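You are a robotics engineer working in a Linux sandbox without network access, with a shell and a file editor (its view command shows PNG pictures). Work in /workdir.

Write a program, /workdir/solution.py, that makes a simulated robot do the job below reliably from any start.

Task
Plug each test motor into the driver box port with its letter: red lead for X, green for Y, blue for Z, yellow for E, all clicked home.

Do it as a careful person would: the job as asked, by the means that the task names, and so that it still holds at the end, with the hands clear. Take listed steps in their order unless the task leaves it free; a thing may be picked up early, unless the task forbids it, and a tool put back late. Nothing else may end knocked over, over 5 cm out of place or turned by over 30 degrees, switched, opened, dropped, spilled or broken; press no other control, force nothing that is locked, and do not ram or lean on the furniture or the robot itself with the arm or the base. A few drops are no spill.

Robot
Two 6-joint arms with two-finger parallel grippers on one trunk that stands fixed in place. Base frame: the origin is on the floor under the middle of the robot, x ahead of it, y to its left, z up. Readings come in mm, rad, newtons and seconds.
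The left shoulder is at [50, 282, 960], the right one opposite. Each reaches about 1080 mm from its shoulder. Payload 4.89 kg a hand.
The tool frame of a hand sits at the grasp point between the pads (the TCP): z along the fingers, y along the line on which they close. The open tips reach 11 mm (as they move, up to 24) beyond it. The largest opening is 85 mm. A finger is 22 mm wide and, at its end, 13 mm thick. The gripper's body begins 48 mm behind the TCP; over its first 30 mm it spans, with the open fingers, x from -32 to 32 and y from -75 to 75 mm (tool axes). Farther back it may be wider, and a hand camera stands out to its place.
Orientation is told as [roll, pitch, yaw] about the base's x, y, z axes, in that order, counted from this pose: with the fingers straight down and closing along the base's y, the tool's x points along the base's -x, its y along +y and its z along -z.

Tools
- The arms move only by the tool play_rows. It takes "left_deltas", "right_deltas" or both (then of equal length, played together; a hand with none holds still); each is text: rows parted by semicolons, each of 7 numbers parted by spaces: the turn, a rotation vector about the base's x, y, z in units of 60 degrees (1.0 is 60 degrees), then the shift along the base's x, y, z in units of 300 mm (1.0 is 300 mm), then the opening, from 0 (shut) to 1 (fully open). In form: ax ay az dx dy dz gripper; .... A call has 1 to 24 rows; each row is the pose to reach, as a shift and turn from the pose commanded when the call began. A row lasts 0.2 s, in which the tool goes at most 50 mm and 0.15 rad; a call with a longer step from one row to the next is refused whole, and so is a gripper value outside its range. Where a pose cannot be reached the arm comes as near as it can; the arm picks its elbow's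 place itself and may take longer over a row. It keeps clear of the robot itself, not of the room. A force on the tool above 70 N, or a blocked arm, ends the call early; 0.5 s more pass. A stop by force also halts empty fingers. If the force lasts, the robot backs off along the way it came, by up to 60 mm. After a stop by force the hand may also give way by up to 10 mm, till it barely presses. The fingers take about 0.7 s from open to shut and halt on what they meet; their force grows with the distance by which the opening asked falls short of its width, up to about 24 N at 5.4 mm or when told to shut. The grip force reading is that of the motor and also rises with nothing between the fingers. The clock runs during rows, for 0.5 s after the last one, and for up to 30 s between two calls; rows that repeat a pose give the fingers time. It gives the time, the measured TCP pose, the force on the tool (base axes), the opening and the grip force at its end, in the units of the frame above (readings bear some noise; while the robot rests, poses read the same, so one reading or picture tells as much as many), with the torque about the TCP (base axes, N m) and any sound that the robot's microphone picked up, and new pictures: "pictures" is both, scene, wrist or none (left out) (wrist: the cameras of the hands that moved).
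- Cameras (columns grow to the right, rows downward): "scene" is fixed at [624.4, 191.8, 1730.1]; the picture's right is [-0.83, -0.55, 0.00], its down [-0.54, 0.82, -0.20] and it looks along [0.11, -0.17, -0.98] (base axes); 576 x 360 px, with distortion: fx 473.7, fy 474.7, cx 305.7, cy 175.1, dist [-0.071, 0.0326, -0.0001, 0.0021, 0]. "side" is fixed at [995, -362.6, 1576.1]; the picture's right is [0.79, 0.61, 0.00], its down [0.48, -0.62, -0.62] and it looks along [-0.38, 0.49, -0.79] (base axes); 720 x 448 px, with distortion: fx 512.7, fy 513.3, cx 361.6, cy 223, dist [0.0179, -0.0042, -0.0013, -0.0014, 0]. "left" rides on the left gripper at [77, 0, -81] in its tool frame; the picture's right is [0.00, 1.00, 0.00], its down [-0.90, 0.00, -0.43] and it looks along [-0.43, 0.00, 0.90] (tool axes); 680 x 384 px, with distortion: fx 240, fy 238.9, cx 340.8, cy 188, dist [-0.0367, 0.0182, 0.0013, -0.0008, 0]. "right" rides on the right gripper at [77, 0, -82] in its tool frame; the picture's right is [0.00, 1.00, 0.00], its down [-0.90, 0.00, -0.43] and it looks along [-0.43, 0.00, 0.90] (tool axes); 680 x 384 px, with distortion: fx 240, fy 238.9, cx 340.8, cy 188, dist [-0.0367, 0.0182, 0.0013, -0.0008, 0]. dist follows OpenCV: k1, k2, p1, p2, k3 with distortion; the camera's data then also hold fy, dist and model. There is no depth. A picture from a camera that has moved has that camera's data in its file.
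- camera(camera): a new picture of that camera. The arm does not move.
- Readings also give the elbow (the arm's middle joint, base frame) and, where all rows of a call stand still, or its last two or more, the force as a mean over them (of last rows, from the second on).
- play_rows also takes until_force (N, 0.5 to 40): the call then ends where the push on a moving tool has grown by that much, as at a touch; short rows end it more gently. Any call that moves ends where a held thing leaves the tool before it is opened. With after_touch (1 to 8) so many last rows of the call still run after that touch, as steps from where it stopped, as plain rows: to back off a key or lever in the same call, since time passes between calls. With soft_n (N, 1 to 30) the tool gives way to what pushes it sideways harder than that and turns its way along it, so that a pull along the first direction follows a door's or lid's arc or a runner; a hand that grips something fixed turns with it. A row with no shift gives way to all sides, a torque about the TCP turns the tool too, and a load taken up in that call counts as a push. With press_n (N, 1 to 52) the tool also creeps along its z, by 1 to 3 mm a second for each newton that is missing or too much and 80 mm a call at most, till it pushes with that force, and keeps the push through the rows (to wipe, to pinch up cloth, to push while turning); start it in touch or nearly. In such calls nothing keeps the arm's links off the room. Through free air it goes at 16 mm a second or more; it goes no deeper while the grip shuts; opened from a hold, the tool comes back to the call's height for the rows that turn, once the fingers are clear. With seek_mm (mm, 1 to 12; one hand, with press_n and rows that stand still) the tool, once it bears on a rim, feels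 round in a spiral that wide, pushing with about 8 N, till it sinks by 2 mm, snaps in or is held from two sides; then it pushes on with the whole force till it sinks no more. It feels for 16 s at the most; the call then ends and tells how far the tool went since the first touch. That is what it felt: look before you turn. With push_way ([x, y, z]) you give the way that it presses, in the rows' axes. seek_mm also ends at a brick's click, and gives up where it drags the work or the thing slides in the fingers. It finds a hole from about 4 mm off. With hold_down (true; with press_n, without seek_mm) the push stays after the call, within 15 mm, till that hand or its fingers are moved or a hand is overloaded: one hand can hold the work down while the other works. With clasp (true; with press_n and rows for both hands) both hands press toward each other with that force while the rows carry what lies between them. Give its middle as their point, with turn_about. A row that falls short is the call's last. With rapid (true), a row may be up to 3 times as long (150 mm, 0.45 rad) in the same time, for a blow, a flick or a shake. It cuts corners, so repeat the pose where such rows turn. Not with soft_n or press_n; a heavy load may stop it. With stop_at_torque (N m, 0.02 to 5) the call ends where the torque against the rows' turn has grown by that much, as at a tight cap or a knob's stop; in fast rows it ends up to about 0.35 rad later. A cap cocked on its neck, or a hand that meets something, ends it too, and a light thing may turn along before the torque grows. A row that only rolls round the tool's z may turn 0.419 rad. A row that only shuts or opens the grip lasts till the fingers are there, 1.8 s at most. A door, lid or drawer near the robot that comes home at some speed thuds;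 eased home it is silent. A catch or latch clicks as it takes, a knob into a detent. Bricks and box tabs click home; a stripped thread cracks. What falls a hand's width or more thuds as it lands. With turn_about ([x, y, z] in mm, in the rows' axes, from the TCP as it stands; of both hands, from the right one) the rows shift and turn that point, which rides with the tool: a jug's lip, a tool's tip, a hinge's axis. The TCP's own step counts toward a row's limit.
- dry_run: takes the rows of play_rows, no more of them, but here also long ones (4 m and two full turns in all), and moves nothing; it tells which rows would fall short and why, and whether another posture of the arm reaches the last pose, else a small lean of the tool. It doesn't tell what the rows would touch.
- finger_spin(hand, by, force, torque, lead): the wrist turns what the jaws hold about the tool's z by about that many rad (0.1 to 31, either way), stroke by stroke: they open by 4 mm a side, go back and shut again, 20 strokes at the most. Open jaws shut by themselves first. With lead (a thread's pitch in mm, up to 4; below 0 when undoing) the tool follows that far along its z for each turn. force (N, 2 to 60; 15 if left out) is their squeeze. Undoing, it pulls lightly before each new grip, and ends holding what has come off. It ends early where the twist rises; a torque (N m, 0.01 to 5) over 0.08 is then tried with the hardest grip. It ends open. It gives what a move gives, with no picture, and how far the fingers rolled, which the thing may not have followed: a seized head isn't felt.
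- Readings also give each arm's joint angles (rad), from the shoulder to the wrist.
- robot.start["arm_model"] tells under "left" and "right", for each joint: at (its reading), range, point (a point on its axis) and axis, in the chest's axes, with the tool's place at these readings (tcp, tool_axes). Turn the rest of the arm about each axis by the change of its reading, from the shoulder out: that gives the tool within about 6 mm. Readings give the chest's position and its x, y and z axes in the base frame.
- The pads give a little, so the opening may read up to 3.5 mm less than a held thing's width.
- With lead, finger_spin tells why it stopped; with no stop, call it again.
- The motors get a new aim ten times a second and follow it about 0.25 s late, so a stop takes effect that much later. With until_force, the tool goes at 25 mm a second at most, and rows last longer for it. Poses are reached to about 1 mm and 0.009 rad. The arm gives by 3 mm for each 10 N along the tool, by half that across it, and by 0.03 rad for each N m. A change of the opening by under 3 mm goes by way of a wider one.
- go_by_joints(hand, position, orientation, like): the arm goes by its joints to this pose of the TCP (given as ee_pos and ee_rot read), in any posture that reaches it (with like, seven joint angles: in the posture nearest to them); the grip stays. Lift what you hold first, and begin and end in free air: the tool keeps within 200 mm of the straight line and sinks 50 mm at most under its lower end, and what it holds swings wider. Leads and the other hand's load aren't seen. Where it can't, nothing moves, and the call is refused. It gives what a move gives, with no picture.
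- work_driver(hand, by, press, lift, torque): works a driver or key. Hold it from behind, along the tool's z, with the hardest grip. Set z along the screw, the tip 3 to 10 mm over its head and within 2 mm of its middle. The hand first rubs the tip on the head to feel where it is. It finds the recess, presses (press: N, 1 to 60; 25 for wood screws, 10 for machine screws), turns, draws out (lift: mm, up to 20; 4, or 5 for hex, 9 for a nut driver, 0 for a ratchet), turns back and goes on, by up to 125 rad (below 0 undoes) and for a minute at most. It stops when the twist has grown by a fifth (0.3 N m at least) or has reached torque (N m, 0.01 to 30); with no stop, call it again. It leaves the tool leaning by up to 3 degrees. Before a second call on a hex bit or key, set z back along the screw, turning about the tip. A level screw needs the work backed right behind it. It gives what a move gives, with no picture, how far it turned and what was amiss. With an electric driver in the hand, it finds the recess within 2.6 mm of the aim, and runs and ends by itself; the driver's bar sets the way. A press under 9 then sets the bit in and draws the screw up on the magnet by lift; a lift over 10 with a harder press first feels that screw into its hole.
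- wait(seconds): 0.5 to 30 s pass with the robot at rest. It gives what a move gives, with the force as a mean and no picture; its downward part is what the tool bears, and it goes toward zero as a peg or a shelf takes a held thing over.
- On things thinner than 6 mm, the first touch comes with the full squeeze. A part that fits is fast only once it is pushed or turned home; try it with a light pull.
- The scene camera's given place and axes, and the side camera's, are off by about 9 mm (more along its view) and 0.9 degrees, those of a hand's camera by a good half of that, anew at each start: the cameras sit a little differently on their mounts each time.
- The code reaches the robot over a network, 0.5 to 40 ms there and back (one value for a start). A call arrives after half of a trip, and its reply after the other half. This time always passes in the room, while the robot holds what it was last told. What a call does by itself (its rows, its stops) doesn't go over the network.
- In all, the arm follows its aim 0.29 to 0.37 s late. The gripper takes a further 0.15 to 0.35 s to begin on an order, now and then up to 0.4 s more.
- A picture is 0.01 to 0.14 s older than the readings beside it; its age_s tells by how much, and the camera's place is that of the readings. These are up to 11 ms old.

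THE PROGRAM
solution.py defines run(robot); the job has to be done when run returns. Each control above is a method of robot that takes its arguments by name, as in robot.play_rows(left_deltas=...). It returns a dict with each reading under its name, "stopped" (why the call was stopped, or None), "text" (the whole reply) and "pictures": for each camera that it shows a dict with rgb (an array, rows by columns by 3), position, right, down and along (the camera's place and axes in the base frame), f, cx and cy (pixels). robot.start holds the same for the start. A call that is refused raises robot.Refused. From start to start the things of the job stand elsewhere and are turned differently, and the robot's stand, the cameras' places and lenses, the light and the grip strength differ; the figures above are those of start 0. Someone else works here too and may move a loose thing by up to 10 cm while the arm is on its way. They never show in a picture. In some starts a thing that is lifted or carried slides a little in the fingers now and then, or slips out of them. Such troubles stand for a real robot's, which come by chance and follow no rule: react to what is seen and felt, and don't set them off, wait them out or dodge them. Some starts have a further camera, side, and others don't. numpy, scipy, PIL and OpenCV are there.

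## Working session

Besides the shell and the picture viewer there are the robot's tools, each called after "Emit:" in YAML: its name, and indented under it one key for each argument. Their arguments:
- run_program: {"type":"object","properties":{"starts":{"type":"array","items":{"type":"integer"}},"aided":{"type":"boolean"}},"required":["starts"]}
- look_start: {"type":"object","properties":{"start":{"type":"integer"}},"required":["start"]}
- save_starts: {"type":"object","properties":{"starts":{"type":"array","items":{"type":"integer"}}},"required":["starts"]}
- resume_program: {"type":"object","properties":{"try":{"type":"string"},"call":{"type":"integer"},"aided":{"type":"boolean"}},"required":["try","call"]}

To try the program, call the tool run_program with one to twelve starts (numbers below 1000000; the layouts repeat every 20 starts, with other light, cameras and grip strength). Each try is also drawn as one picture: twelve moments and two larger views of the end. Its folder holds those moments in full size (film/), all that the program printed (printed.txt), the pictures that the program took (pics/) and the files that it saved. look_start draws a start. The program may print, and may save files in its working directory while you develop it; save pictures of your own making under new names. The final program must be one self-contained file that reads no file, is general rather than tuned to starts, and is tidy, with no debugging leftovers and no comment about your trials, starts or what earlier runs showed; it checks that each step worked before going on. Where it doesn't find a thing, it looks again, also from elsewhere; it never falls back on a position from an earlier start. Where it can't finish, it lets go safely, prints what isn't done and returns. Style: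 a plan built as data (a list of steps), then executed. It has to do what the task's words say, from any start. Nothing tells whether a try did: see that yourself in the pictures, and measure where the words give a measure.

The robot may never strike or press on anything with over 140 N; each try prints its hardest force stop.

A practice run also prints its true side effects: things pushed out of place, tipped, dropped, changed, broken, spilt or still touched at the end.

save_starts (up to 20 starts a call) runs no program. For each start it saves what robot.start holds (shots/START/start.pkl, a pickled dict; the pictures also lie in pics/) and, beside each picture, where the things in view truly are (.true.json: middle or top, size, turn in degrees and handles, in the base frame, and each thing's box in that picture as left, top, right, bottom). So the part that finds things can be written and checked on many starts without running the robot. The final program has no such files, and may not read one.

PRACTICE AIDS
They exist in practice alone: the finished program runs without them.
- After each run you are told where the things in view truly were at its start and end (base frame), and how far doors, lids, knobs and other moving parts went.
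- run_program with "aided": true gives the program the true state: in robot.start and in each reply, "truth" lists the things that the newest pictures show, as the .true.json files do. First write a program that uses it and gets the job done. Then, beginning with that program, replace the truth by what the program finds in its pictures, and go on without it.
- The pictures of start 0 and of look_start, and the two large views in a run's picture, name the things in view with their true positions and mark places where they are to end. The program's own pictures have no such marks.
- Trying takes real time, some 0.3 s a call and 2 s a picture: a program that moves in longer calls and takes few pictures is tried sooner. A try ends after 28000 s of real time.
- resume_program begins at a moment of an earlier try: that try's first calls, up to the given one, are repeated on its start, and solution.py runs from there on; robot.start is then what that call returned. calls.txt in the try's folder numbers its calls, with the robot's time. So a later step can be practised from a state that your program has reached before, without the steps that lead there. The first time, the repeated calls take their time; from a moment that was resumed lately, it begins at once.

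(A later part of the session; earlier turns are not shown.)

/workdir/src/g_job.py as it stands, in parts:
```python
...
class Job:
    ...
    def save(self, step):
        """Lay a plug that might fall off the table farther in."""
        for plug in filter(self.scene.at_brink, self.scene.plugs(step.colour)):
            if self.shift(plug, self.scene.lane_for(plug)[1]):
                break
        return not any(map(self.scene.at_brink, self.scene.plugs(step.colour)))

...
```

```bash
cd /workdir && cat src/g_job.py
```

```text
# ---------------------------------------------------------------- finding the rig

LOOKOUTS = ((600, 330, 1120, 0, -15), (720, 160, 1120, 0, 0), (520, 420, 1180, 0, -25))
CLOSE_LOOKS = (((-30, 120, 170), (-30, 125, 60, 0, -25), (-45, 160, 90, 40, -10), (-10, 130, 115, -30, -5)),
               ((-15, 140, 190), (-45, 115, 75, 0, -20), (-60, 190, 80, 25, -20), (-20, 120, 130, 10, -5)))
OVERVIEWS = ((-105, 100, 200, 0, 0, -10), (-60, 130, 230, 10, -5, -14), (-150, 110, 170, -10, -10, -12),
             (-120, 250, 200, 0, 0, -5))
WAITING = (-190, 295, 230)


def mirrored(x, y, z, yaw=0.0, pitch=0.0, roll=0.0):
    """A pose for the left hand and its mirror image for the right."""
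    return {hand: place(x, SIDE[hand] * y, z, SIDE[hand] * yaw, pitch, SIDE[hand] * roll) for hand in HANDS}


def view_from(arms, frame, pose, pictures="wrist"):
    """Pictures with both hands at a pose and its mirror image."""
    goals = {hand: [frame @ goal] for hand, goal in mirrored(*pose).items()}
    if all(arms.move(goals, rest=2, pictures=pictures) for _ in range(2)):
        return arms.look(*HANDS)
    return arms.views()


def locate_rig(arms):
    """Find the rig, set the arms' frame on it and calibrate the hand cameras. Gives its sockets, if any."""
    arms.grip = {hand: 4.0 for hand in HANDS}
    views = [view for view in arms.views() if not view.hand]
    for attempt, lookout in enumerate((None,) + LOOKOUTS):
        if lookout:
            views = view_from(arms, arms.frame, lookout, "both")
        score, rough = max(map(spot_box, views), key=lambda spot: spot[0])
        first, *closer = CLOSE_LOOKS[attempt % 2]
        views = view_from(arms, rough, first) if score > 0.6 else []
        result = views and find_rig(views)
        if not result:
            continue
        for pose in closer + [OVERVIEWS[0]]:
            views += view_from(arms, result[0], pose)
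        marks = rig_marks()
        result = calibrate(views, *result, marks)
        if result:
            arms.frame, arms.mounts = result
            return [Socket(f"{name} {mark.letter}", LEAD_OF[mark.letter], mark.middle[1]) for mark in marks
                    for kind, name in (("box top", "port"), ("motor", "motor")) if mark.kind == kind]
    return []


# ---------------------------------------------------------------- the job

@dataclass
class Step:
    """One step of the plan.

    "fetch" takes a lead's plug out of the lanes where other leads are to lie, "park" lays a lead in a lane, "free"
    makes room for the fingers at a socket's plug, "plug" clicks it home and "press" sets it square again. "save" moves
    a plug back from the table's edge, and "haul" lays a whole lead out afresh.
    """
    action: str
    colour: str
    socket: Socket = None


class Job:
    def __init__(self, arms):
        self.arms, self.sockets, self.scene = arms, [], None
        self.stack = []  # the parked leads, the lowest first
        self.tried = []
        self.begun, self.failed = Counter(), Counter()

    def mate(self, socket):
        """The socket for the same lead's other end."""
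        return next(s for s in self.sockets if s.colour == socket.colour and s is not socket)

    def open_sockets(self, colour=None):
        return [s for s in self.sockets if not s.clicked and colour in (None, s.colour)]

    # -------- looking

    def check_seats(self, views):
        """Note which plugs have come out again: those that are gone, and for each pop heard the one farthest out."""
        seated = [socket for socket in self.sockets if socket.clicked]
        for socket in seated:
            socket.clicked = any(likeness([view], socket.colour, [socket.seat])[0][0] > 0.35 for view in views)
        still = [socket for socket in seated if socket.clicked]
        unexplained = self.arms.sounds.count("pop") - (len(seated) - len(still))
        self.arms.sounds.clear()
        if unexplained > 0:
            still.sort(key=lambda s: fit_plug(views, s.colour, s.seat, (3, 1, 0.5, 1, 1, 8)).p[0])
            for socket in still[:unexplained]:
                socket.clicked = False

    def survey(self):
        """Find the loose plugs, looking from elsewhere for those that don't show."""
        loose, missing, best = {colour: [] for colour in TINT}, list(TINT), None
        for pose in OVERVIEWS:
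            views = view_from(self.arms, place(0, 0, 0), pose)
            if not best:
                best = views
                self.check_seats(views)
            for colour in list(missing):
                seated = [s.seat for s in self.sockets if s.colour == colour and s.clicked]
                found = find_plugs(views, colour, seated, self.scene.plugs(colour) if self.scene else ())
                if len(found) > len(loose[colour]):
                    loose[colour], best = found, views
                if len(loose[colour]) + len(seated) == 2:
                    missing.remove(colour)
            if not missing:
                break
        self.scene = Scene(self.arms, self.sockets, best, [plug for plugs in loose.values() for plug in plugs])
        self.restack()
        note("survey", self.scene, self.stack)  #DBG

    def restack(self):
        """Note which leads have left the lanes, and which have come to lie there, on top of the others."""
        def astray(colour, slack):
            return any(plug.pose.p[0] > LOOP_REACH + slack and abs(plug.pose.p[1]) < 260
                       for plug in self.scene.plugs(colour))

        loose = self.waiting(2)
        self.stack = [colour for colour in self.stack if colour in loose and not astray(colour, 15)]
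        new = [colour for colour in loose if colour not in self.stack
               and (self.scene.parked(colour) or (self.begun["touch up", colour] and not astray(colour, -5)))]
        self.stack += self.from_the_top(new)[::-1]
        self.scene.pile(self.stack)

    def plug_for(self, socket):
        """The loose plug that goes to a socket: the lead's left one to its left socket."""
        plugs, mate = self.scene.plugs(socket.colour), self.mate(socket)
        leftward = np.sign(socket.y - mate.y)
        if len(plugs) == 1 and not mate.clicked and leftward * plugs[0].pose.R[1, 0] < 0:
            return None
        return max(plugs, default=None, key=lambda plug: 1000 * (socket.holds(plug.pose) - mate.holds(plug.pose))
                   + leftward * plug.pose.p[1])

    def in_hand(self, view, colour, expected):
        """The pose of the held plug in the hand's frame, or None if the picture doesn't show it there."""
        start = view.pose @ expected
        tries = [start @ place(x, 0, z, 0, pitch) for x in range(-8, 9, 2) for z in (0, -3) for pitch in (-12, 0, 12)]
        outline_only = view.whole()
        fill = likeness([outline_only], colour, [start] + tries)[0]
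        first = start if fill[0] > fill.max() - 0.15 else tries[int(np.argmax(fill)) - 1]
        pose = fit_plug([outline_only], colour, first, (2, 0.1, 0.7, 0.3, 4, 0.3), start)
        note("in hand", colour, view, start, pose)  #DBG
        return view.pose.inv() @ pose if likeness([outline_only], colour, [pose])[0][0] > 0.25 else None

    # -------- planning

    def from_the_top(self, colours):
        """The leads in an order for plugging in: those with the least lying on them first, then those near the rig."""
        def rank(colour):
            hidden = len(self.scene.ends(colour)) < 2
            return (self.scene.tangle(colour, 1, left) + 4 * (hidden + self.failed["plug", colour])
                    + self.scene.depth(colour) / 300)

        order, left = [], list(colours)
        while left:
            order.append(min(left, key=rank))
            left.remove(order[-1])
        return order

    def waiting(self, ends):
        """The leads that have so many ends still to be plugged in and haven't been given up."""
        return [colour for colour in TINT if len(self.open_sockets(colour)) == ends
                and self.failed["plug", colour] < 5 and self.begun["plug", colour] < 12]

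    def rescues(self):
        """The steps for leads that are about to fall off the table, that hang from it or that can't be got at."""
        steps = [Step("save", colour) for colour in self.waiting(2) if self.begun["save", colour] < 3
                 and any(map(self.scene.at_brink, self.scene.plugs(colour)))]
        for colour in self.waiting(1) + self.waiting(2):
            due = 3 if self.scene.hanging(colour) else (self.failed["plug", colour] - 1) // 2
            if self.begun["haul", colour] < due:
                steps.append(Step("haul", colour))
        return steps

    def parking(self):
        """The steps that lay aside all leads near the rig but one, since a seated lead's loop would trap them."""
        def in_the_way(order):
            return [plug for k, colour in enumerate(order) for plug in scene.plugs(colour)
                    if k and plug.pose.p[0] < lane_before(len(order) - k) + 25]

        def hooks(plug):
            return scene.hooks(plug, 1, near, INLAND[-1] + 10 - plug.pose.p[0])

        def cost(order):
            total = sum(1 + 3 * hooks(plug) for plug in in_the_way(order))
            for k, colour in enumerate(order):
                later, trouble = order[k + 1:], self.failed["park", colour] + (colour not in scene.lines)
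                total += scene.tangle(colour, -1, later) + len(later) * (2 * trouble - scene.depth(colour) / 600)
            return total

        scene, near = self.scene, [colour for colour in self.waiting(2) if colour not in self.stack]
        order = min(itertools.permutations(near), key=cost)
        parks = [colour for colour in order[:-1] if colour in scene.lines and self.begun["park", colour] < 3]
        fetches = {plug.colour: None for plug in in_the_way(order) if parks and scene.twin(plug)
                   and not hooks(plug) and self.begun["fetch", plug.colour] < 2}
        return [Step("fetch", colour) for colour in fetches] + [Step("park", colour) for colour in parks]

    def make_plan(self):
        """The steps that can be foreseen from the last survey."""
        def end_rank(socket):
            plug, other = self.plug_for(socket), self.plug_for(self.mate(socket))
            grasp = plug and self.side_grasp(plug, socket.seat)
            reach = np.linalg.norm(other.pose.p - socket.seat.p) if other else 300
            drag = max(reach - TAUT, 0) / 80 + max(290 - reach, 0) / 12
            return (grasp.cost if grasp else 10) + drag + 20 * socket.misses

        if self.rescues():
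            return self.rescues()[:1]
        urgent = [colour for colour in self.waiting(1) if not self.failed["plug", colour]]
        if self.parking() and not urgent:
            return self.parking()
        rest = [colour for colour in self.waiting(1) + self.waiting(2) if colour not in urgent]
        near = [colour for colour in rest if colour not in self.stack and self.failed["plug", colour] < 2]
        far = [colour for colour in rest if colour not in near]
        plan = []
        for colour in urgent + self.from_the_top(near) + self.from_the_top(far):
            ends = sorted(self.open_sockets(colour), key=end_rank)
            plan += [Step(action, colour, socket) for action in ("free", "plug") for socket in ends]
        return plan or [Step("press", socket.colour, socket) for socket in self.sockets if socket.clicked
                        and not socket.pressed and self.scene.askew(socket)][:1]

    def work(self):
        """Find the rig and the leads, carry out the plan, and make a new one whenever it ends or no longer holds."""
        self.sockets = locate_rig(self.arms)
        if not self.sockets:
            return
        self.survey()
        plan = self.make_plan()
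        while plan:
            for step in plan:
                if not self.do(step):
                    break
            plan = self.make_plan()

    def do(self, step):
        """Carry out a step; tells if the plan still holds after it."""
        note("step", step.action, step.colour, step.socket and step.socket.name)  #DBG
        self.begun[step.action, step.colour] += 1
        try:
            done = getattr(self, step.action)(step)
        except Exception as trouble:
            print(f"The step to {step.action} the {step.colour} lead broke off: {trouble}")
            import traceback; traceback.print_exc()  #DBG
            done = False
            self.release()
            self.survey()
        if not done:
            self.failed[step.action, step.colour] += 1
            self.tried.clear()
        return done and not self.rescues() and bool(self.open_sockets(step.colour))

    # -------- the steps

    def save(self, step):
        """Lay a plug that might fall off the table farther in."""
        for plug in filter(self.scene.at_brink, self.scene.plugs(step.colour)):
            if self.shift(plug, self.scene.lane_for(plug)[1]):
                break
        return not any(map(self.scene.at_brink, self.scene.plugs(step.colour)))

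    def haul(self, step):
        """Lift a lead by one plug, out of its socket if need be, till it dangles, and lay it down afresh in a lane."""
        hanging = self.scene.hanging(step.colour)
        seated = [s for s in self.sockets if s.colour == step.colour and s.clicked]
        plugs = [Plug(step.colour, s.seat) for s in seated] or self.scene.plugs(step.colour)
        ways = [(grasp, plug) for plug in plugs for grasp in [self.scene.by_sides(plug, plug.pose)] if grasp]
        grasp, plug = min(ways, key=lambda way: way[0].cost + 5 * self.scene.covered(way[1]), default=(None, None))
        held = grasp and self.take(plug, grasp, plug.pose, any_way_up=True)
        if held:
            arms, hand, side, start = self.arms, grasp.hand, SIDE[grasp.hand], levelled(plug.pose)
            for socket in seated:
                start, socket.clicked = start.shifted(-25 * EX), False
                arms.move({hand: [start @ held.inv()]}, pace=3)
                arms.sounds.clear()
            x, y = LANES[-2], np.clip(start.p[1], -250, 200)
            out = TABLE_EDGE if hanging else x
            up = lift_off(start) + [place(min(start.p[0], -120), y, 150, start.heading / 2), place(out, y, 250),
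                                    place(out, y, DANGLING), place(x, y, DANGLING)]
            down = [place(x, side * (235 - (DANGLING - 22) * np.sin(a)), 22 + (DANGLING - 22) * np.cos(a), -side * 90)
                    for a in np.radians(np.linspace(7, 90, 8))]
            if arms.move({hand: [pose @ held.inv() for pose in up]}, pace=22, until_force=6):
                down = [start.shifted([-20, 0, 60]), start.shifted(10 * EZ)]
            self.set_down(hand, 22.0, [pose @ held.inv() for pose in down], pace=14)
            self.stack = [colour for colour in self.stack if colour != step.colour]
        elif plug and not seated:
            self.make_room(step.colour, [plug])
        self.survey()
        return len(self.scene.plugs(step.colour)) == 2
< truncated lines 292-379 >
...from there."""
        arms, above = self.arms, grasp.pose.shifted(48 * EZ)
        arms.grip[grasp.hand] = grasp.opening
        arms.move({hand: [above.shifted(35 * EZ), above] if hand == grasp.hand else [waiting, waiting]
                   for hand, waiting in mirrored(*WAITING).items()})
        arms.reach(grasp.hand, above, 5.0)
        return arms.look(grasp.hand)[0]

    def look_closer(self, plug, grasp):
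        """Correct a plug's pose from over its grasp; tells if it still lies there."""
        views, lying = [self.hover(grasp)], levelled(plug.pose)
        tries = [lying @ place(x, y, 0, yaw) for x in (0, -4, 4, -8, 8) for y in (0, -4, 4) for yaw in (0, -15, 15)]
        pose = fit_plug(views, plug.colour, search_plug(views, plug.colour, tries), (4, 4, 0.7, 3, 3, 15), lying)
        (fill,), (ends,) = likeness(views, plug.colour, [pose])
        note("closer", plug.colour, views[0], plug.pose, pose, fill, ends)  #DBG
        plug.pose, self.scene.views = pose, views
        return fill > 0.55 and ends > 0.25

    def descend(self, grasp, force, beyond=0.0):
        """Lower the open fingers to a grasp, or some way beyond, till they touch. Tells how far over it they are."""
        arms, hand = self.arms, grasp.hand
        arms.grip[hand] = grasp.opening
        arms.move({hand: [grasp.pose.shifted(z * EZ) for z in (40, 22)]})
        if not arms.reach(hand, grasp.pose.shifted(22 * EZ), 1.2):
            return np.inf
        arms.move({hand: [grasp.pose.shifted(-beyond * EZ)]}, pace=2.5, until_force=force)
        return arms.pose(hand).p[2] - grasp.pose.p[2]

    def shut(self, hand):
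        """Shut the fingers; gives the opening that is left."""
        self.arms.set_grip(hand, 0.0, rest=0)
        return self.arms.opening(hand)

    def take(self, plug, grasp, goal, any_way_up=False):
        """Take hold of a plug where a closer look shows it. Gives its pose in the hand's frame, or None."""
        seen_at = plug.pose.p
        if not self.look_closer(plug, grasp):
            self.tried.append((grasp.kind, seen_at))
            return None
        hand, by_ends = grasp.hand, grasp.kind == "ends"
        better = self.scene.by_ends(plug, [hand]) if by_ends else self.scene.by_sides(plug, goal, [hand])
        note(grasp.kind, better)  #DBG
        if better:
            down = self.descend(better, 5.0, 2.0) < 3.5 if by_ends else self.descend(better, 4.0) < 3.5
            width = self.shut(hand) if down else np.inf
            held = self.arms.pose(hand).inv() @ levelled(plug.pose)
            if (18 < width < 26) if by_ends else (14.2 < width < 17.8):
                return held
            if not by_ends and 10.3 < width < 13.7:
                return held if any_way_up else self.tip_over(plug, better, held)
            self.let_go(hand, better.opening)
        self.tried.append((grasp.kind, plug.pose.p))
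        return None

    def let_go(self, hand, opening):
        """Open the fingers and lift them clear."""
        self.arms.set_grip(hand, opening)
        pose = self.arms.pose(hand)
        out = pose.shifted([-2 * (pose.p[0] > -30), 0, 20]) if pose.R[2, 2] > 0.8 else pose @ place(0, 0, 25)
        path = [out, out.shifted([-8, 0, 45])]
        self.arms.move({hand: path}, pace=25, rest=0)

    def set_down(self, hand, opening, path=(), pace=22, **options):
        """Carry what is held along a path, lower it onto whatever lies at its end or where it stops, and let go."""
        arms = self.arms
        arrived = bool(path) and not arms.move({hand: path}, pace=pace, **options)
        if arms.opening(hand) > 1:
            below = lowered(path[-1] if arrived else arms.pose(hand), arms.opening(hand), 1.0)
            arms.move({hand: [below]}, pace=3, rest=0, until_force=2)
        self.let_go(hand, opening)

    def release(self):
        """Set down whatever the hands hold."""
        for hand in HANDS:
            if self.arms.grip[hand] == 0:
                self.set_down(hand, 27.0)

    # -------- moving leads about

    def guard(self, plug, path):
        """Options for carrying a plug along a path: it feels for a snag where that is likely."""
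        twin = self.scene.twin(plug)
        tows = twin and max(np.linalg.norm(pose(CABLE_START) - twin.pose(CABLE_START)) for pose in path) > TAUT
        return {"until_force": 8} if tows or beside_rig(plug.pose) else {}

    def move_plug(self, plug, grasp, spot, height=16):
        """Take a plug and lay it down at a spot, in an arc about the lead's other plug."""
        held, twin = self.take(plug, grasp, spot), self.scene.twin(plug)
        if held:
            path, slack = lift_off(levelled(plug.pose)), place(-0.15 * height, 0, height)
            start = place(*path[-1].p[:2], plug.pose.p[2], plug.pose.heading)
            heading = self.arms.pose(grasp.hand).heading
            swing = np.clip(heading + wrap(spot.heading - start.heading), -135, 135) - heading
            spot = place(*spot.p, start.heading + swing)
            middle = place(*(start.p + spot.p) / 2, start.heading + swing / 2)
            if twin:
                first, radius, last = (np.linalg.norm(pose.p - twin.pose.p) for pose in (start, middle, spot))
                middle = middle.shifted((middle.p - twin.pose.p) * ((first + last) / 2 / radius - 1))
            path += [start @ slack, middle @ slack, spot @ slack, spot.shifted(14 * EZ)]
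            note("to", spot.p)  #DBG
            self.set_down(grasp.hand, 33.0 if grasp.kind == "ends" else 22.0, [pose @ held.inv() for pose in path],
                          **self.guard(plug, path))

    def tip_over(self, plug, grasp, held):
        """Lay a plug that was taken standing on a narrow side on a broad one, with the twist drawn out of its cable."""
        hand, start = grasp.hand, levelled(plug.pose)
        spot = self.scene.swung(plug, (-185, -160, -135)) if len(self.scene.ends(plug.colour)) == 2 else start
        ends = [lowered(spot @ place(0, 0, 0, roll=roll) @ held.inv(), 20.0, 2.0) for roll in (-48, 48)]
        end = min(ends, key=lambda pose: self.arms.strain(hand, pose) + pose.R[0, 2]
                  + 9 * (distance_to(self.scene.boxes, pose(hand_points(20.0))) < 15))
        note("tip over", end.p)  #DBG
        lifted = [pose @ held.inv() for pose in lift_off(start) + [start.shifted(50 * EZ), spot.shifted(50 * EZ)]]
        self.set_down(hand, 26.0, lifted + [end.shifted(25 * EZ), end.shifted(10 * EZ)], until_force=5)

    def shift(self, plug, spot):
        """Lay a plug at a spot, by its sides or its ends, and look again. Tells if there was a way to try."""
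        grasp = self.scene.by_sides(plug, spot) or self.scene.by_ends(plug)
        if grasp:
            self.move_plug(plug, grasp, spot, height=40)
            self.survey()
        return bool(grasp)

    def tow(self, plug):
        """Draw a plug along by laying its lead's other plug in a lane. Tells if there was a way to try."""
        twin = self.scene.twin(plug)
        spot = self.scene.lane_for(twin, least_pull=60)[1]
        grasp = outside(spot.p) < 10 and self.side_grasp(twin, spot)
        if grasp:
            self.move_plug(twin, grasp, spot, height=40)
        return bool(grasp)

    def move_aside(self, plug):
        """Move a plug to a freer place by its sides or its ends. Tells if there was a way to try."""
        grasp = self.side_grasp(plug, plug.pose) or (self.untried("ends", plug) and not self.scene.covered(plug)
                                                     and self.scene.by_ends(plug))
        spot = grasp and self.scene.spot_for(plug, grasp)
        if spot:
            self.move_plug(plug, grasp, spot)
            self.tried.append((grasp.kind, plug.pose.p))
        return bool(spot)

    def make_room(self, colour, plugs):
        """Do the next thing that may help to get at these plugs (None for a hidden one). Tells if there was any."""
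        seen = [plug for plug in plugs if plug]
        neighbours = [other for other in self.scene.loose for plug in seen
                      if other not in seen and np.linalg.norm(other.pose.p - plug.pose.p) < 65]
        if (any(self.move_aside(plug) for plug in seen) or any(self.pull_cable(colour, plug) for plug in plugs)
                or any(self.move_aside(other) for other in neighbours)):
            return True
        for plug in seen:
            grasp = self.untried("sides", plug) and self.scene.by_sides(plug, plug.pose)
            spot = grasp and self.scene.spot_for(plug, grasp)
            if spot:
                self.move_plug(plug, grasp, spot)
                return True
        return False

    def pull_cable(self, colour, plug):
        """Draw a plug out of where it lies, or hides, by its cable. Tells if there was a way to try."""
        ends = sorted(self.scene.ends(colour), key=lambda end: not plug or end is not plug.pose)
        if not ends:
            return False
        cable = trace_cable(self.scene.views, colour, *(end(CABLE_START) for end in ends))[::5 if plug else -5]
        skip = [at for kind, at in self.tried if kind == "cable"]
        grasp = self.scene.by_cable(plug or Plug(colour, ends[0]), cable, skip)
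        note("cable", grasp, cable)  #DBG
        if grasp is None:
            return False
        hand, flat = grasp.hand, place(*grasp.pose.p[:2], 2.5, grasp.pose.heading)
        self.tried.append(("cable", flat.p))
        patch = np.mgrid[-8:9:4.0, -12:12.1:0.5, 0:1][..., 0].T
        shown = agreed(colour_at([self.hover(grasp)], colour, flat(patch))).mean(axis=1)
        if shown.max() > 0.4:
            grasp.pose = grasp.pose.shifted(flat.R @ EY * patch[np.argmax(ndimage.uniform_filter1d(shown, 9)), 0, 1])
            if self.descend(grasp, 2.0, 2.5) < 2.5:
                self.arms.move({hand: [self.arms.pose(hand).shifted(0.8 * EZ)]})
                if 1.0 < self.shut(hand) < 5.5:
                    self.set_down(hand, 16.0, grasp.path, until_force=5)
                    return True
            self.let_go(hand, grasp.opening)
        return True

    # -------- plugging in

    def seat(self, plug, socket, grasp):
        """Take a plug by its sides and click it into its socket; if that fails, lay it down."""
        arms, hand = self.arms, grasp.hand
        held = self.take(plug, grasp, socket.seat)
        if held is None:
            return
        squared = place(held.p[0], 0, held.p[2], 0, np.degrees(np.arcsin(-held.R[2, 0])))
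        view = arms.look(hand)[0]
        held = self.in_hand(view, plug.colour, squared)
        plug.caught = held and cables_at([view.whole()], plug.colour, view.pose @ held, (-12, 8), 0, 7, 8, least=8)
        if held is None or plug.caught:
            self.tried.append(("sides", plug.pose.p))
            self.let_go(hand, 23.0)
        elif not socket.holds(plug.pose) and not self.carry(plug, hand, held, socket):
            self.set_down(hand, 23.0)
        else:
            socket.clicked = self.push_home(hand, held, socket)
            if socket.clicked or arms.opening(hand) < 14:
                self.let_go(hand, 23.0)
            else:
                self.set_down(hand, 27.0, [arms.pose(hand).shifted([x, 0, 0]) for x in (-25, -80)])

    def carry(self, plug, hand, held, socket):
        """Bring the held plug before its socket, so that the cable bows away from the rig but stays on the table.

        A lead that lies too far aside is first drawn along its lane, or its other plug would be towed into the loops.
        """
        start, mate, twin = self.arms.pose(hand) @ held, self.mate(socket), self.scene.twin(plug)
        path = lift_off(start)
        path.append((path[-1] @ place(-10, 0, 0)).shifted([-5, 0, 30]))
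        if twin and twin.pose.p[0] < LOOP_REACH:
            way = np.copysign(1, socket.y - mate.y)
            if np.linalg.norm(twin.pose.p - socket.seat.p) > TAUT + 15:
                y = np.clip(socket.y + way * 85, WORK_AREA[0][1], WORK_AREA[1][1])
                path.append(place(LANES[-1], y, 45, way * 90))
            path.append(place(-115, (path[-1].p[1] + socket.y) / 2, 56, path[-1].heading / 2))
        else:
            y = (start.p[1] + socket.y) / 2
            path.append(place(min(start.p[0], -100), np.clip(y, mate.y - 225, mate.y + 225) if mate.clicked else y, 56))
        path += [place(-75, socket.y, 48), socket.seat.shifted([-24, 0, 6]), socket.seat.shifted([-15, 0, 0])]
        stopped = self.arms.move({hand: [pose @ held.inv() for pose in path]}, pace=28, **self.guard(plug, path))
        return not stopped and self.arms.opening(hand) > 14

    def push_in(self, hand):
        """Push the held plug toward the rig till that takes 16 N."""
        missing = max(16 + self.arms.force(hand)[0], 4)
        self.arms.move({hand: [self.arms.pose(hand).shifted(14 * EX)]}, pace=1.0, rest=0, until_force=missing)

    def push_home(self, hand, held, socket):
        """Feel the held plug into its socket, set it square again and push it to the end. Tells if it clicked."""
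        arms, inward = self.arms, list(self.arms.frame.R[:, 0])
        earlier = list(arms.sounds)
        for attempt in range(2):
            held = self.in_hand(arms.look(hand)[0], socket.colour, held)
            if held is None:
                break
            home = socket.seat @ held.inv()
            if attempt or not socket.holds(arms.pose(hand) @ held):
                arms.reach(hand, home.shifted(-12 * EX), 0.8)
            note("aim", socket, held)  #DBG
            arms.sounds = []
            if arms.move({hand: [home.shifted(-3.5 * EX)]}, pace=0.8, rest=0, until_force=6) and not arms.sounds:
                note("touched", socket, held)  #DBG
                arms.move({hand: [arms.pose(hand)]}, rest=3, press_n=16, seek_mm=5, push_way=inward)
                note("sought", socket, held)  #DBG
                mouth = arms.pose(hand).inv()([0, socket.y, SOCKET_Z])
                arms.move({hand: [Pose(arms.pose(hand)(mouth) - home.R @ mouth, home.R)]}, rest=2)
            if arms.opening(hand) > 14:
                self.push_in(hand)
            note("pushed", socket, held)  #DBG
            clicked = arms.sounds[-1:] == ["snap"]
            if clicked or arms.opening(hand) < 14:
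                arms.sounds = earlier
                return clicked
            arms.move({hand: [arms.pose(hand).shifted(-9 * EX)]}, pace=3)
        arms.sounds = earlier
        return False


def run(robot):
    job = Job(Arms(robot))
    try:
        job.work()
    except Exception as trouble:
        print(f"The work broke off: {trouble}")
        import traceback; traceback.print_exc()  #DBG
        job.release()
    if not job.sockets:
        print("Not done: the driver box and the motors weren't found, so no lead is plugged in.")
    elif job.open_sockets():
        print(f"Not done: no plug is clicked home in {', '.join(socket.name for socket in job.open_sockets())}.")
    else:
        print("All four leads are clicked home.")
```

```bash
cd /workdir && mkdir -p v && python - <<'E'
from PIL import Image
d='runs/027_start307/pics/'
names=['013_right','042_right','055_right','069_right','082_right','095_right']
ims=[Image.open(d+n+'.png').convert('RGB') for n in names]
W,H=ims[0].size
out=Image.new('RGB',(W*2,H*3))
for i,im in enumerate(ims): out.paste(im,((i%2)*W,(i//2)*H))
out.save('v/a.png')
E
ls runs; ls *.py | tr '\n' ' '
```

```text
002_start0
003_start0
004_start0
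005_start6
006_start21
006_start22
006_start24
006_start27
007_start40
007_start43
007_start46
007_start47
007_start48
007_start56
008_start63
008_start64
008_start66
009_start60
009_start61
009_start62
009_start66
009_start67
009_start68
009_start70
009_start71
009_start73
009_start75
009_start76
009_start79
010_start80
010_start81
010_start82
010_start86
010_start87
010_start88
010_start90
010_start91
010_start93
010_start95
010_start96
010_start99
011_start87
012_start87
013_start87
014_start87
015_start100
015_start101
015_start102
015_start105
015_start106
015_start108
015_start110
015_start111
015_start113
015_start115
015_start116
015_start119
016_start111
017_start111
018_start120
018_start121
018_start123
018_start124
018_start129
018_start130
018_start131
018_start132
018_start134
018_start136
018_start137
018_start138
019_start137
020_start140
020_start143
020_start147
020_start148
020_start149
020_start150
020_start151
020_start154
020_start155
020_start156
020_start157
020_start159
021_start161
021_start164
021_start165
021_start172
022_start161
022_start164
022_start165
022_start172
023_start180
023_start183
023_start188
023_start189
023_start190
023_start191
023_start195
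023_start196
023_start197
023_start199
023_start208
023_start217
024_start165
024_start172
025_start181
025_start182
025_start184
025_start185
025_start186
025_start192
025_start193
025_start194
025_start198
025_start216
025_start237
025_start257
026_start181
026_start185
026_start187
026_start207
027_start300
027_start301
027_start302
027_start303
027_start304
027_start305
027_start306
027_start307
027_start308
027_start309
ba0.py built.py dev.py e1.py e2.py e3.py e4.py ed.py exp_cal.py explib.py geo.py layouts.py meas0.py meas1.py meas2.py mkexp.py p1.py solution.py solution_final_v1.py t1.py t10.py t11.py t12.py t13.py t14.py t15.py t16.py t17.py t18.py t19.py t2.py t20.py t21.py t22.py t23.py t24.py t25.py t26.py t27.py t28.py t29.py t3.py t30.py t31.py t4.py t5.py t6.py t7.py t8.py t9.py top.py viz.py 
```

View /workdir/v/a.png

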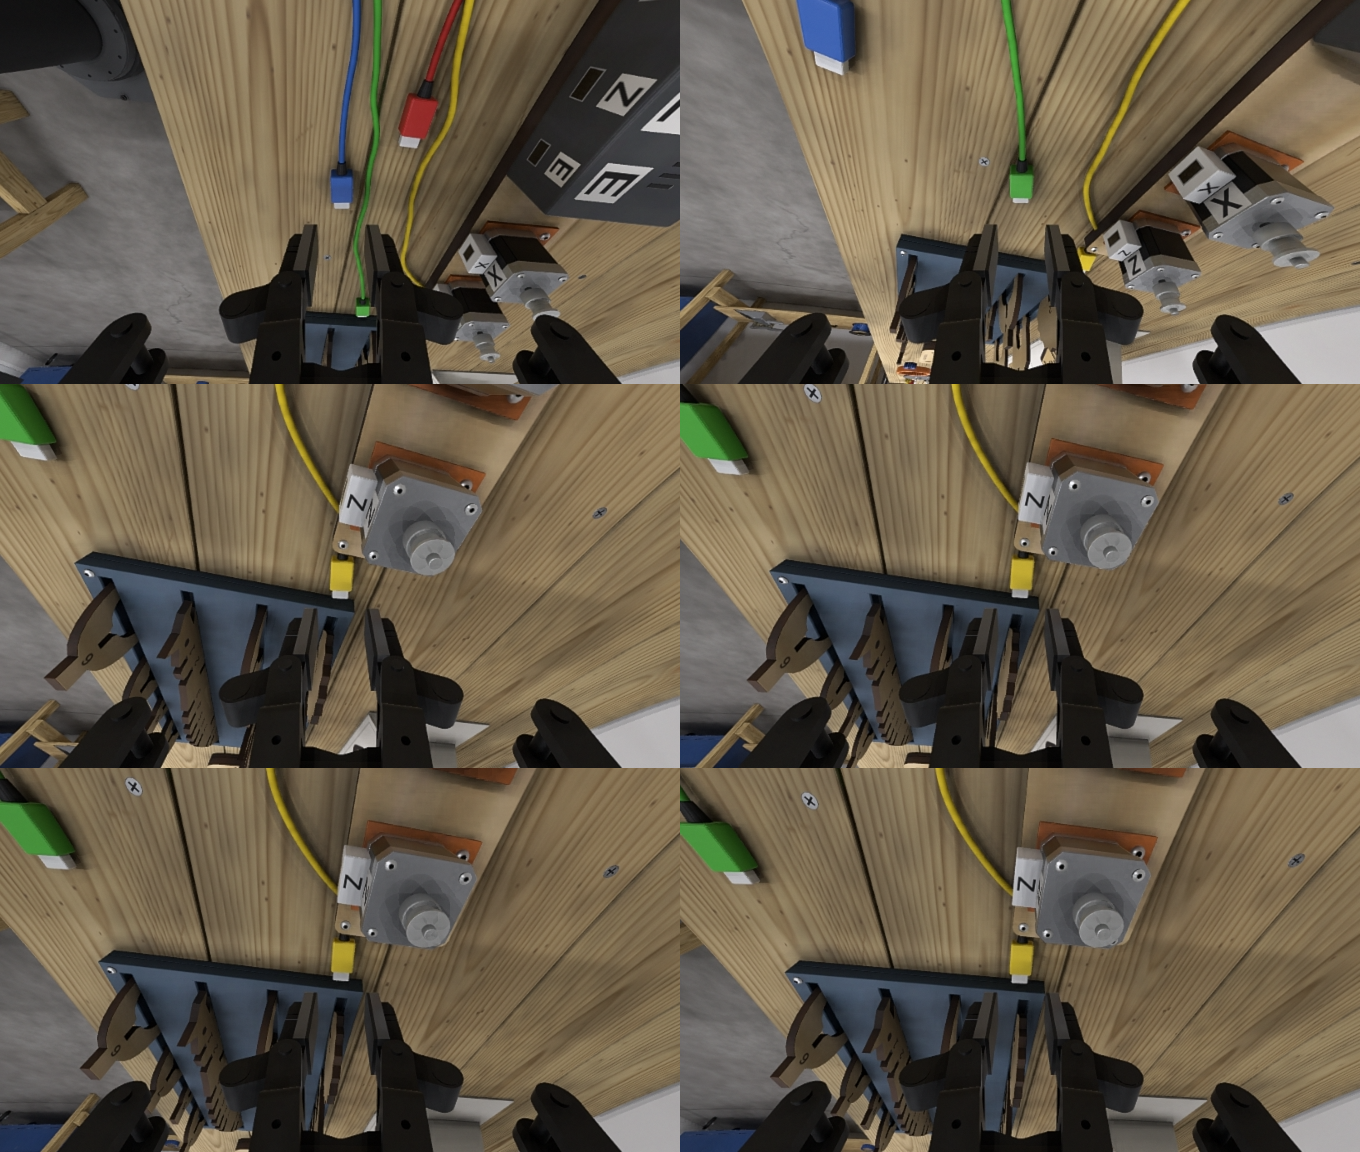

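```bash
cd /workdir && for f in e1.py e2.py e3.py; do echo "== $f"; cat $f; done; for r in 011 012 013 014; do echo "== $r"; ls runs/${r}_start87; tail -n 40 runs/${r}_start87/printed.txt | cut -c1-200; done
```

```text
== e1.py
def exp(a):
    socks=[Socket(n+' '+l,LEAD_OF[l],y) for n,ys,ls in (('port',PORT_Y,'XYZE'),('motor',MOTOR_Y,'YEXZ')) for y,l in zip(ys,ls)]
    for s in socks: s.clicked = s.name!='motor Z'
    j=Job(a,socks); j.survey()
    todo=[(place(-170,-280,6,-110),0),(place(-170,-280,6,-100),-48),(place(-170,-280,6,-100),48),(place(-120,-240,6,-20),-48),(place(-120,-240,6,-20),48)]
    def tip(plug,grasp,held):
        spot,roll=todo.pop(0); h=grasp.hand; start=levelled(plug.pose)
        end=lowered(spot@place(0,0,0,roll=roll)@held.inv(),20.0,1.0 if roll else 3.0)
        lifted=[p@held.inv() for p in lift_off(start)+[spot.shifted(30*EZ)]]
        a.move({h:lifted+[end.shifted(25*EZ),end.shifted(3*EZ)]},pace=22); a.look(h)
        _say('tip',roll,[ _e(t[1]) for t in _truth('blue')])
        a.set_grip(h,26.0); a.look(h); _say('  open',[ _e(t[1]) for t in _truth('blue')])
        p=a.pose(h); a.move({h:[p@place(0,0,30),(p@place(0,0,30)).shifted(50*EZ)]},pace=20)
    j.tip_over=tip
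    while todo:
        plug=j.scene.plugs('blue')[0]; g=j.scene.by_sides(plug,plug.pose)
        held=j.take(plug,g,plug.pose)
        if held: _say('HELD BY SIDES'); j.let_go(g.hand,27.0); j.survey(); break
        j.survey()
== e2.py

_work = Job.work
def work(self):
    """forced troubles, then the normal work"""
    self.survey(); a = self.arms
    mode = int(abs(self.scene.loose[0].pose.p[1])) % 2
    _plug = Job.plug; state = {"n": 0}
    def plug(job, step):
        ok = _plug(job, step)
        if ok and len(job.open_sockets(step.colour)) == 1:
            state["n"] += 1
            if state["n"] in (2, 4):
                p = job.scene.plugs(step.colour)
                g = p and job.side_grasp(p[0], p[0].pose)
                held = g and job.take(p[0], g, p[0].pose)
                if held:
                    _say("FORCED HANG")
                    y = step.socket.y + np.clip(p[0].pose.p[1] - step.socket.y, -130, 130)
                    s = levelled(p[0].pose)
                    a.move({g.hand: [q @ held.inv() for q in (s.shifted(40 * EZ), place(-310, y, 40, np.sign(s.heading) * 120))]}, pace=20)
                    job.let_go(g.hand, 30.0); job.survey()
        return ok
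    Job.plug = plug
    _work(self)
Job.work = work
== e3.py

def work(self):
    """latch experiments on the first seated lead"""
    self.survey(); a = self.arms
    class Done(BaseException): pass
    _plug = Job.plug
    def tell(tag, s):
        a.move({h: [a.pose(h)] for h in HANDS}, rest=2, pictures="wrist")
        _say("EXP", tag, _near(s.colour, s.seat), a.sounds); a.sounds.clear()
    def grab(job, s):
        job.survey(); s.clicked = True
        p = Plug(s.colour, fit_plug(job.scene.views, s.colour, s.seat, (3, 2, 0.5, 1, 1, 10)))
        _say("EXP fit", _e(p.pose), _near(s.colour, s.seat))
        g = job.scene.by_sides(p, s.seat)
        return g.hand, job.take(p, g, s.seat)
    def plug(job, step):
        ok = _plug(job, step)
        if job.open_sockets(step.colour): return ok
        s = next(q for q in job.sockets if q.colour == step.colour and q.name.startswith("motor"))
        for ang in (8, 14, 20):
            h, held = grab(job, s)
            if held is None: break
            m = place(0, s.y + 0, SOCKET_Z)
            for k in (0.5, 1):
                a.move({h: [m @ place(-1.0 * k, 0, 0, ang * k) @ m.inv() @ s.seat @ held.inv()]}, rest=2)
                tell("yawed %s" % (ang * k), s)
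            a.set_grip(h, 25); tell("released", s)
            job.let_go(h, 25)
            h, held = grab(job, s)
            if held is None: break
            if ang == 14:
                for k in range(12):
                    a.move({h: [a.pose(h).shifted(-0.8 * EX)]}, rest=2); tell("pull F %s" % a.force(h), s)
                    if a.pose(h).p[0] < -20: break
            a.move({h: [Pose(a.pose(h).p, (s.seat @ held.inv()).R)]}, rest=2)
            a.move({h: [a.pose(h).shifted(14 * EX)]}, pace=1.0, rest=0, until_force=max(16 + a.force(h)[0], 4))
            tell("pushed", s)
            a.set_grip(h, 25); tell("released", s)
            job.let_go(h, 25)
        raise Done()
    Job.plug = plug
    try: _work(self)
    except Done: pass
_work = Job.work
Job.work = work
== 011
cal.pkl
calls.txt
film.png
log.txt
printed.txt
rec.pkl
solution.py
== 012
cal.pkl
calls.txt
film.png
log.txt
printed.txt
rec.pkl
solution.py
== 013
cal.pkl
calls.txt
film.png
log.txt
printed.txt
rec.pkl
solution.py
Traceback (most recent call last):
  File "solution.py", line 1419, in run
    try: exp(_setup(robot))
         ~~~^^^^^^^^^^^^^^^
  File "solution.py", line 1406, in exp
    g=j.scene.by_sides(plug,plug.pose,[h]); held=j.take(plug,g,plug.pose)
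                                                 ~~~~~~^^^^^^^^^^^^^^^^^^
  File "solution.py", line 1172, in take
    if not self.look_closer(plug, grasp):
           ~~~~~~~~~~~~~~~~^^^^^^^^^^^^^
  File "solution.py", line 1147, in look_closer
    views, lying = [self.hover(grasp)], levelled(plug.pose)
                    ~~~~~~~~~~^^^^^^^
  File "solution.py", line 1138, in hover
    arms, above = self.arms, grasp.pose.shifted(48 * EZ)
                             ^^^^^^^^^^
AttributeError: 'NoneType' object has no attribute 'pose'
== 014
cal.pkl
calls.txt
film.png
log.txt
printed.txt
rec.pkl
solution.py
```

```bash
cd /workdir && cat src/e_arms.py; sed -n 288,385p src/g_job.py
```

```text
# ---------------------------------------------------------------- the arms

class Arms:
    """The robot's two hands, led and read in the rig's frame once that is known."""

    TO_TCP = place(0, 0, 24.0)

    def __init__(self, robot):
        self.robot, self.reply = robot, robot.start
        self.frame = place(0, 0, 0)
        self.sounds = []
        self.eyes, self.mounts = {}, {hand: np.zeros(6) for hand in HANDS}
        self.grip = {hand: min(self.opening(hand), 85.0) for hand in HANDS}

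    def pose(self, hand):
        tcp = Pose(np.array(self.reply[hand + "_ee_pos"], float),
                   Rotation.from_euler("xyz", self.reply[hand + "_ee_rot"]).as_matrix())
        return self.frame.inv() @ tcp @ self.TO_TCP.inv()

    def opening(self, hand):
        return self.reply[hand + "_opening"]

    def force(self, hand):
        return np.array(self.reply.get(hand + "_mean force", self.reply[hand + "_force"]), float) @ self.frame.R

    def views(self):
        """The pictures of the last reply. A hand's camera is taken to keep the place on it that was first told."""
        views = []
        for name, picture in self.reply["pictures"].items():
            if name in HANDS:
                hand = self.frame @ self.pose(name)
                picture = dict(picture, position=hand(self.eyes.setdefault(name, hand.inv()(picture["position"]))))
                views.append(View(picture, self.frame, name, self.pose(name), self.opening(name)))
                views[-1].correct(self.mounts[name])
            else:
                views.append(View(picture, self.frame))
        return views

    def strain(self, hand, pose):
        """How hard a pose is for an arm: 0 when easy, 1 at the end of its reach, its wrist's turn or the free room."""
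        foot = np.add(self.reply["chest position"], self.robot.start["arm_model"][hand]["point"][0])
        at = self.frame @ pose
        wrist = at([0, 0, 266.0]) - foot
        bearing = np.degrees(np.arctan2(wrist[1], wrist[0]) + SIDE[hand] * np.arcsin(127.0 / np.hypot(*wrist[:2])))
        across = turn(bearing) @ EY
        link = np.cross(across, at.R[:, 2])
        forearm_end = wrist + SIDE[hand] * 127.0 * across - 100.0 * link / np.linalg.norm(link)
        return max((np.linalg.norm(forearm_end) - 745) / 60, (abs(at.heading - bearing) - 125) / 35,
                   (abs(self.frame.inv()(foot + forearm_end)[1]) - 405) / 40, (-SIDE[hand] * pose.p[1] - 70) / 100, 0.0)

    def row(self, hand, aim):
        """The row that takes a hand from where it is read to be to a pose."""
        now, aim = self.pose(hand) @ self.TO_TCP, aim @ self.TO_TCP
        spin = self.frame.R @ cv2.Rodrigues(aim.R @ now.R.T)[0].ravel() / np.radians(60)
        return " ".join(f"{v:.5f}" for v in (*spin, *(self.frame.R @ (aim.p - now.p) / 300), self.grip[hand] / 85))

    def move(self, paths, pace=42.0, rest=1, **options):
        """Lead hands in step through their poses, `pace` mm a row, and rest for some rows. Tells why it was stopped."""
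        def rows_between(starts, goals, shift, spin):
            steps = np.array([starts[hand].step_to(goals[hand]).reshape(2, 3) for hand in paths])
            return 1 + int(np.max(np.linalg.norm(steps, axis=2) / [shift, spin]))

        at, track = {hand: self.pose(hand) for hand in paths}, []
        for poses in zip(*paths.values()):
            goals = dict(zip(paths, poses))
            count = rows_between(at, goals, pace, 0.13)
            track += [{hand: at[hand].nudged(at[hand].step_to(goals[hand]) * (k + 1) / count) for hand in paths}
                      for k in range(count)]
            at = goals
        track += track[-1:] * rest
        calls = np.array_split(track, (len(track) + 23) // 24)
        for part in calls:
            if rows_between({hand: self.pose(hand) for hand in paths}, part[0], 46, 0.148) > 1:
                return "the arm fell short"
            rows = {hand + "_deltas": "; ".join(self.row(hand, aims[hand]) for aims in part) for hand in paths}
            wanted = {name: value for name, value in options.items() if name != "pictures" or part is calls[-1]}
            self.reply = self.robot.play_rows(**rows, **wanted)
            self.sounds += re.findall("snap|pop", " ".join(re.findall("^heard.*", self.reply["text"], re.M)))
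            trace(self, paths, options)  #DBG
            if self.reply["stopped"]:
                break
        return self.reply["stopped"]

    def off_by(self, hand, goal):
        """How far a hand is from a pose, a turn counting as the shift that it gives 30 mm away."""
        return np.linalg.norm(self.pose(hand).step_to(goal) * [1, 1, 1, 30, 30, 30])

    def reach(self, hand, goal, within):
        """Bring a hand to a goal through free air, making up what it falls short. Tells if it got near."""
        for _ in range(4):
            pose, off = self.pose(hand), self.off_by(hand, goal)
            if off < within or self.move({hand: [pose.nudged(pose.step_to(goal) * (1 if off > 2.5 else 0.7))]}):
                break
        return self.off_by(hand, goal) < within + 3

    def look(self, *hands):
        """New pictures from these hands' cameras."""
        self.move({hand: [self.pose(hand)] for hand in hands}, rest=0, pictures="wrist")
        return [view for view in self.views() if view.hand in hands]

    def set_grip(self, hand, opening, rest=3, **options):
        self.grip[hand] = opening
        return self.move({hand: [self.pose(hand)]}, rest=rest, **options)
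        elif plug and not seated:
            self.make_room(step.colour, [plug])
        self.survey()
        return len(self.scene.plugs(step.colour)) == 2

    def fetch(self, step):
        """Lay a lead's plugs between the lanes and the rig."""
        def outer():
            return [plug for plug in self.scene.plugs(step.colour) if plug.pose.p[0] < LANES[-1] + 25]

        for _ in range(2):
            if not any(self.shift(plug, self.scene.swung(plug, INLAND)) for plug in outer() if self.scene.twin(plug)):
                break
        return not outer()

    def park(self, step):
        """Lay a lead along the table's edge; at first go, the plug that is harder to take goes first."""
        def rank(move):
            cost, _, grasp, _ = move
            return cost + (grasp.cost if grasp else 5) * (1 if self.failed["park", step.colour] else -0.7)

        for _ in range(6):
            plugs, moves = self.scene.plugs(step.colour), []
            if len(plugs) < 2 or step.colour in self.stack:
                break
            astray = [plug for plug in plugs if not in_lane(plug.pose)]
            self.begun["touch up", step.colour] += not astray
            for plug in astray or plugs:
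                cost, spot = self.scene.lane_for(plug)
                moves.append((cost, plug, self.side_grasp(plug, spot), spot))
            _, plug, grasp, spot = min(moves, key=rank)
            if grasp:
                self.move_plug(plug, grasp, spot, height=75)
            elif astray and not (self.move_aside(plug) or self.tow(plug) or self.make_room(step.colour, [plug])):
                break
            self.survey()
            if self.rescues():
                break
        return step.colour in self.stack

    def free(self, step):
        """Move a socket's plug from the rig's foot, while no seated plug of its own lead hinders that."""
        socket, mate = step.socket, self.mate(step.socket)
        for _ in range(2):
            plug = self.plug_for(socket)
            if plug is None or plug.pose.p[0] < -58 or socket.holds(plug.pose) or mate.clicked:
                break
            if (self.side_grasp(plug, socket.seat) and abs(plug.pose.p[1] - mate.y) > 45) or not self.move_aside(plug):
                break
            self.survey()
        return True

    def plug(self, step):
        """Get the lead's plug into a socket, making room for the fingers where they need it."""
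        socket = step.socket
        for _ in range(6):
            plug = self.plug_for(socket)
            grasp = plug and self.side_grasp(plug, socket.seat)
            if grasp:
                self.seat(plug, socket, grasp)
            elif not self.make_room(socket.colour, [plug]):
                break
            self.survey()
            if socket.clicked or self.rescues() or (grasp and set(plug.caught or ()) & set(self.waiting(2))):
                break
        socket.misses += not socket.clicked
        return socket.clicked

    def press(self, step):
        """Set a seated plug square again and push it home."""
        socket = step.socket
        socket.pressed = True
        grasp = self.scene.by_sides(Plug(step.colour, socket.seat), socket.seat)
        if grasp:
            self.hover(grasp)
            if self.descend(grasp, 4.0) < 3.5 and 14.2 < self.shut(grasp.hand) < 19:
                self.push_in(grasp.hand)
            self.let_go(grasp.hand, 23.0)
            self.survey()
        return socket.clicked

    # -------- taking hold

    def untried(self, kind, plug):
        """Whether this kind of grasp hasn't failed yet on a plug where it lies."""
        return all(k != kind or np.linalg.norm(at - plug.pose.p) > 5 for k, at in self.tried)

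    def side_grasp(self, plug, goal):
        return self.untried("sides", plug) and not self.scene.covered(plug) and self.scene.by_sides(plug, goal)

    def hover(self, grasp):
        """Bring a hand over its grasp and the other out of the way. Gives the picture from there."""
        arms, above = self.arms, grasp.pose.shifted(48 * EZ)
        arms.grip[grasp.hand] = grasp.opening
        arms.move({hand: [above.shifted(35 * EZ), above] if hand == grasp.hand else [waiting, waiting]
                   for hand, waiting in mirrored(*WAITING).items()})
        arms.reach(grasp.hand, above, 5.0)
        return arms.look(grasp.hand)[0]
```

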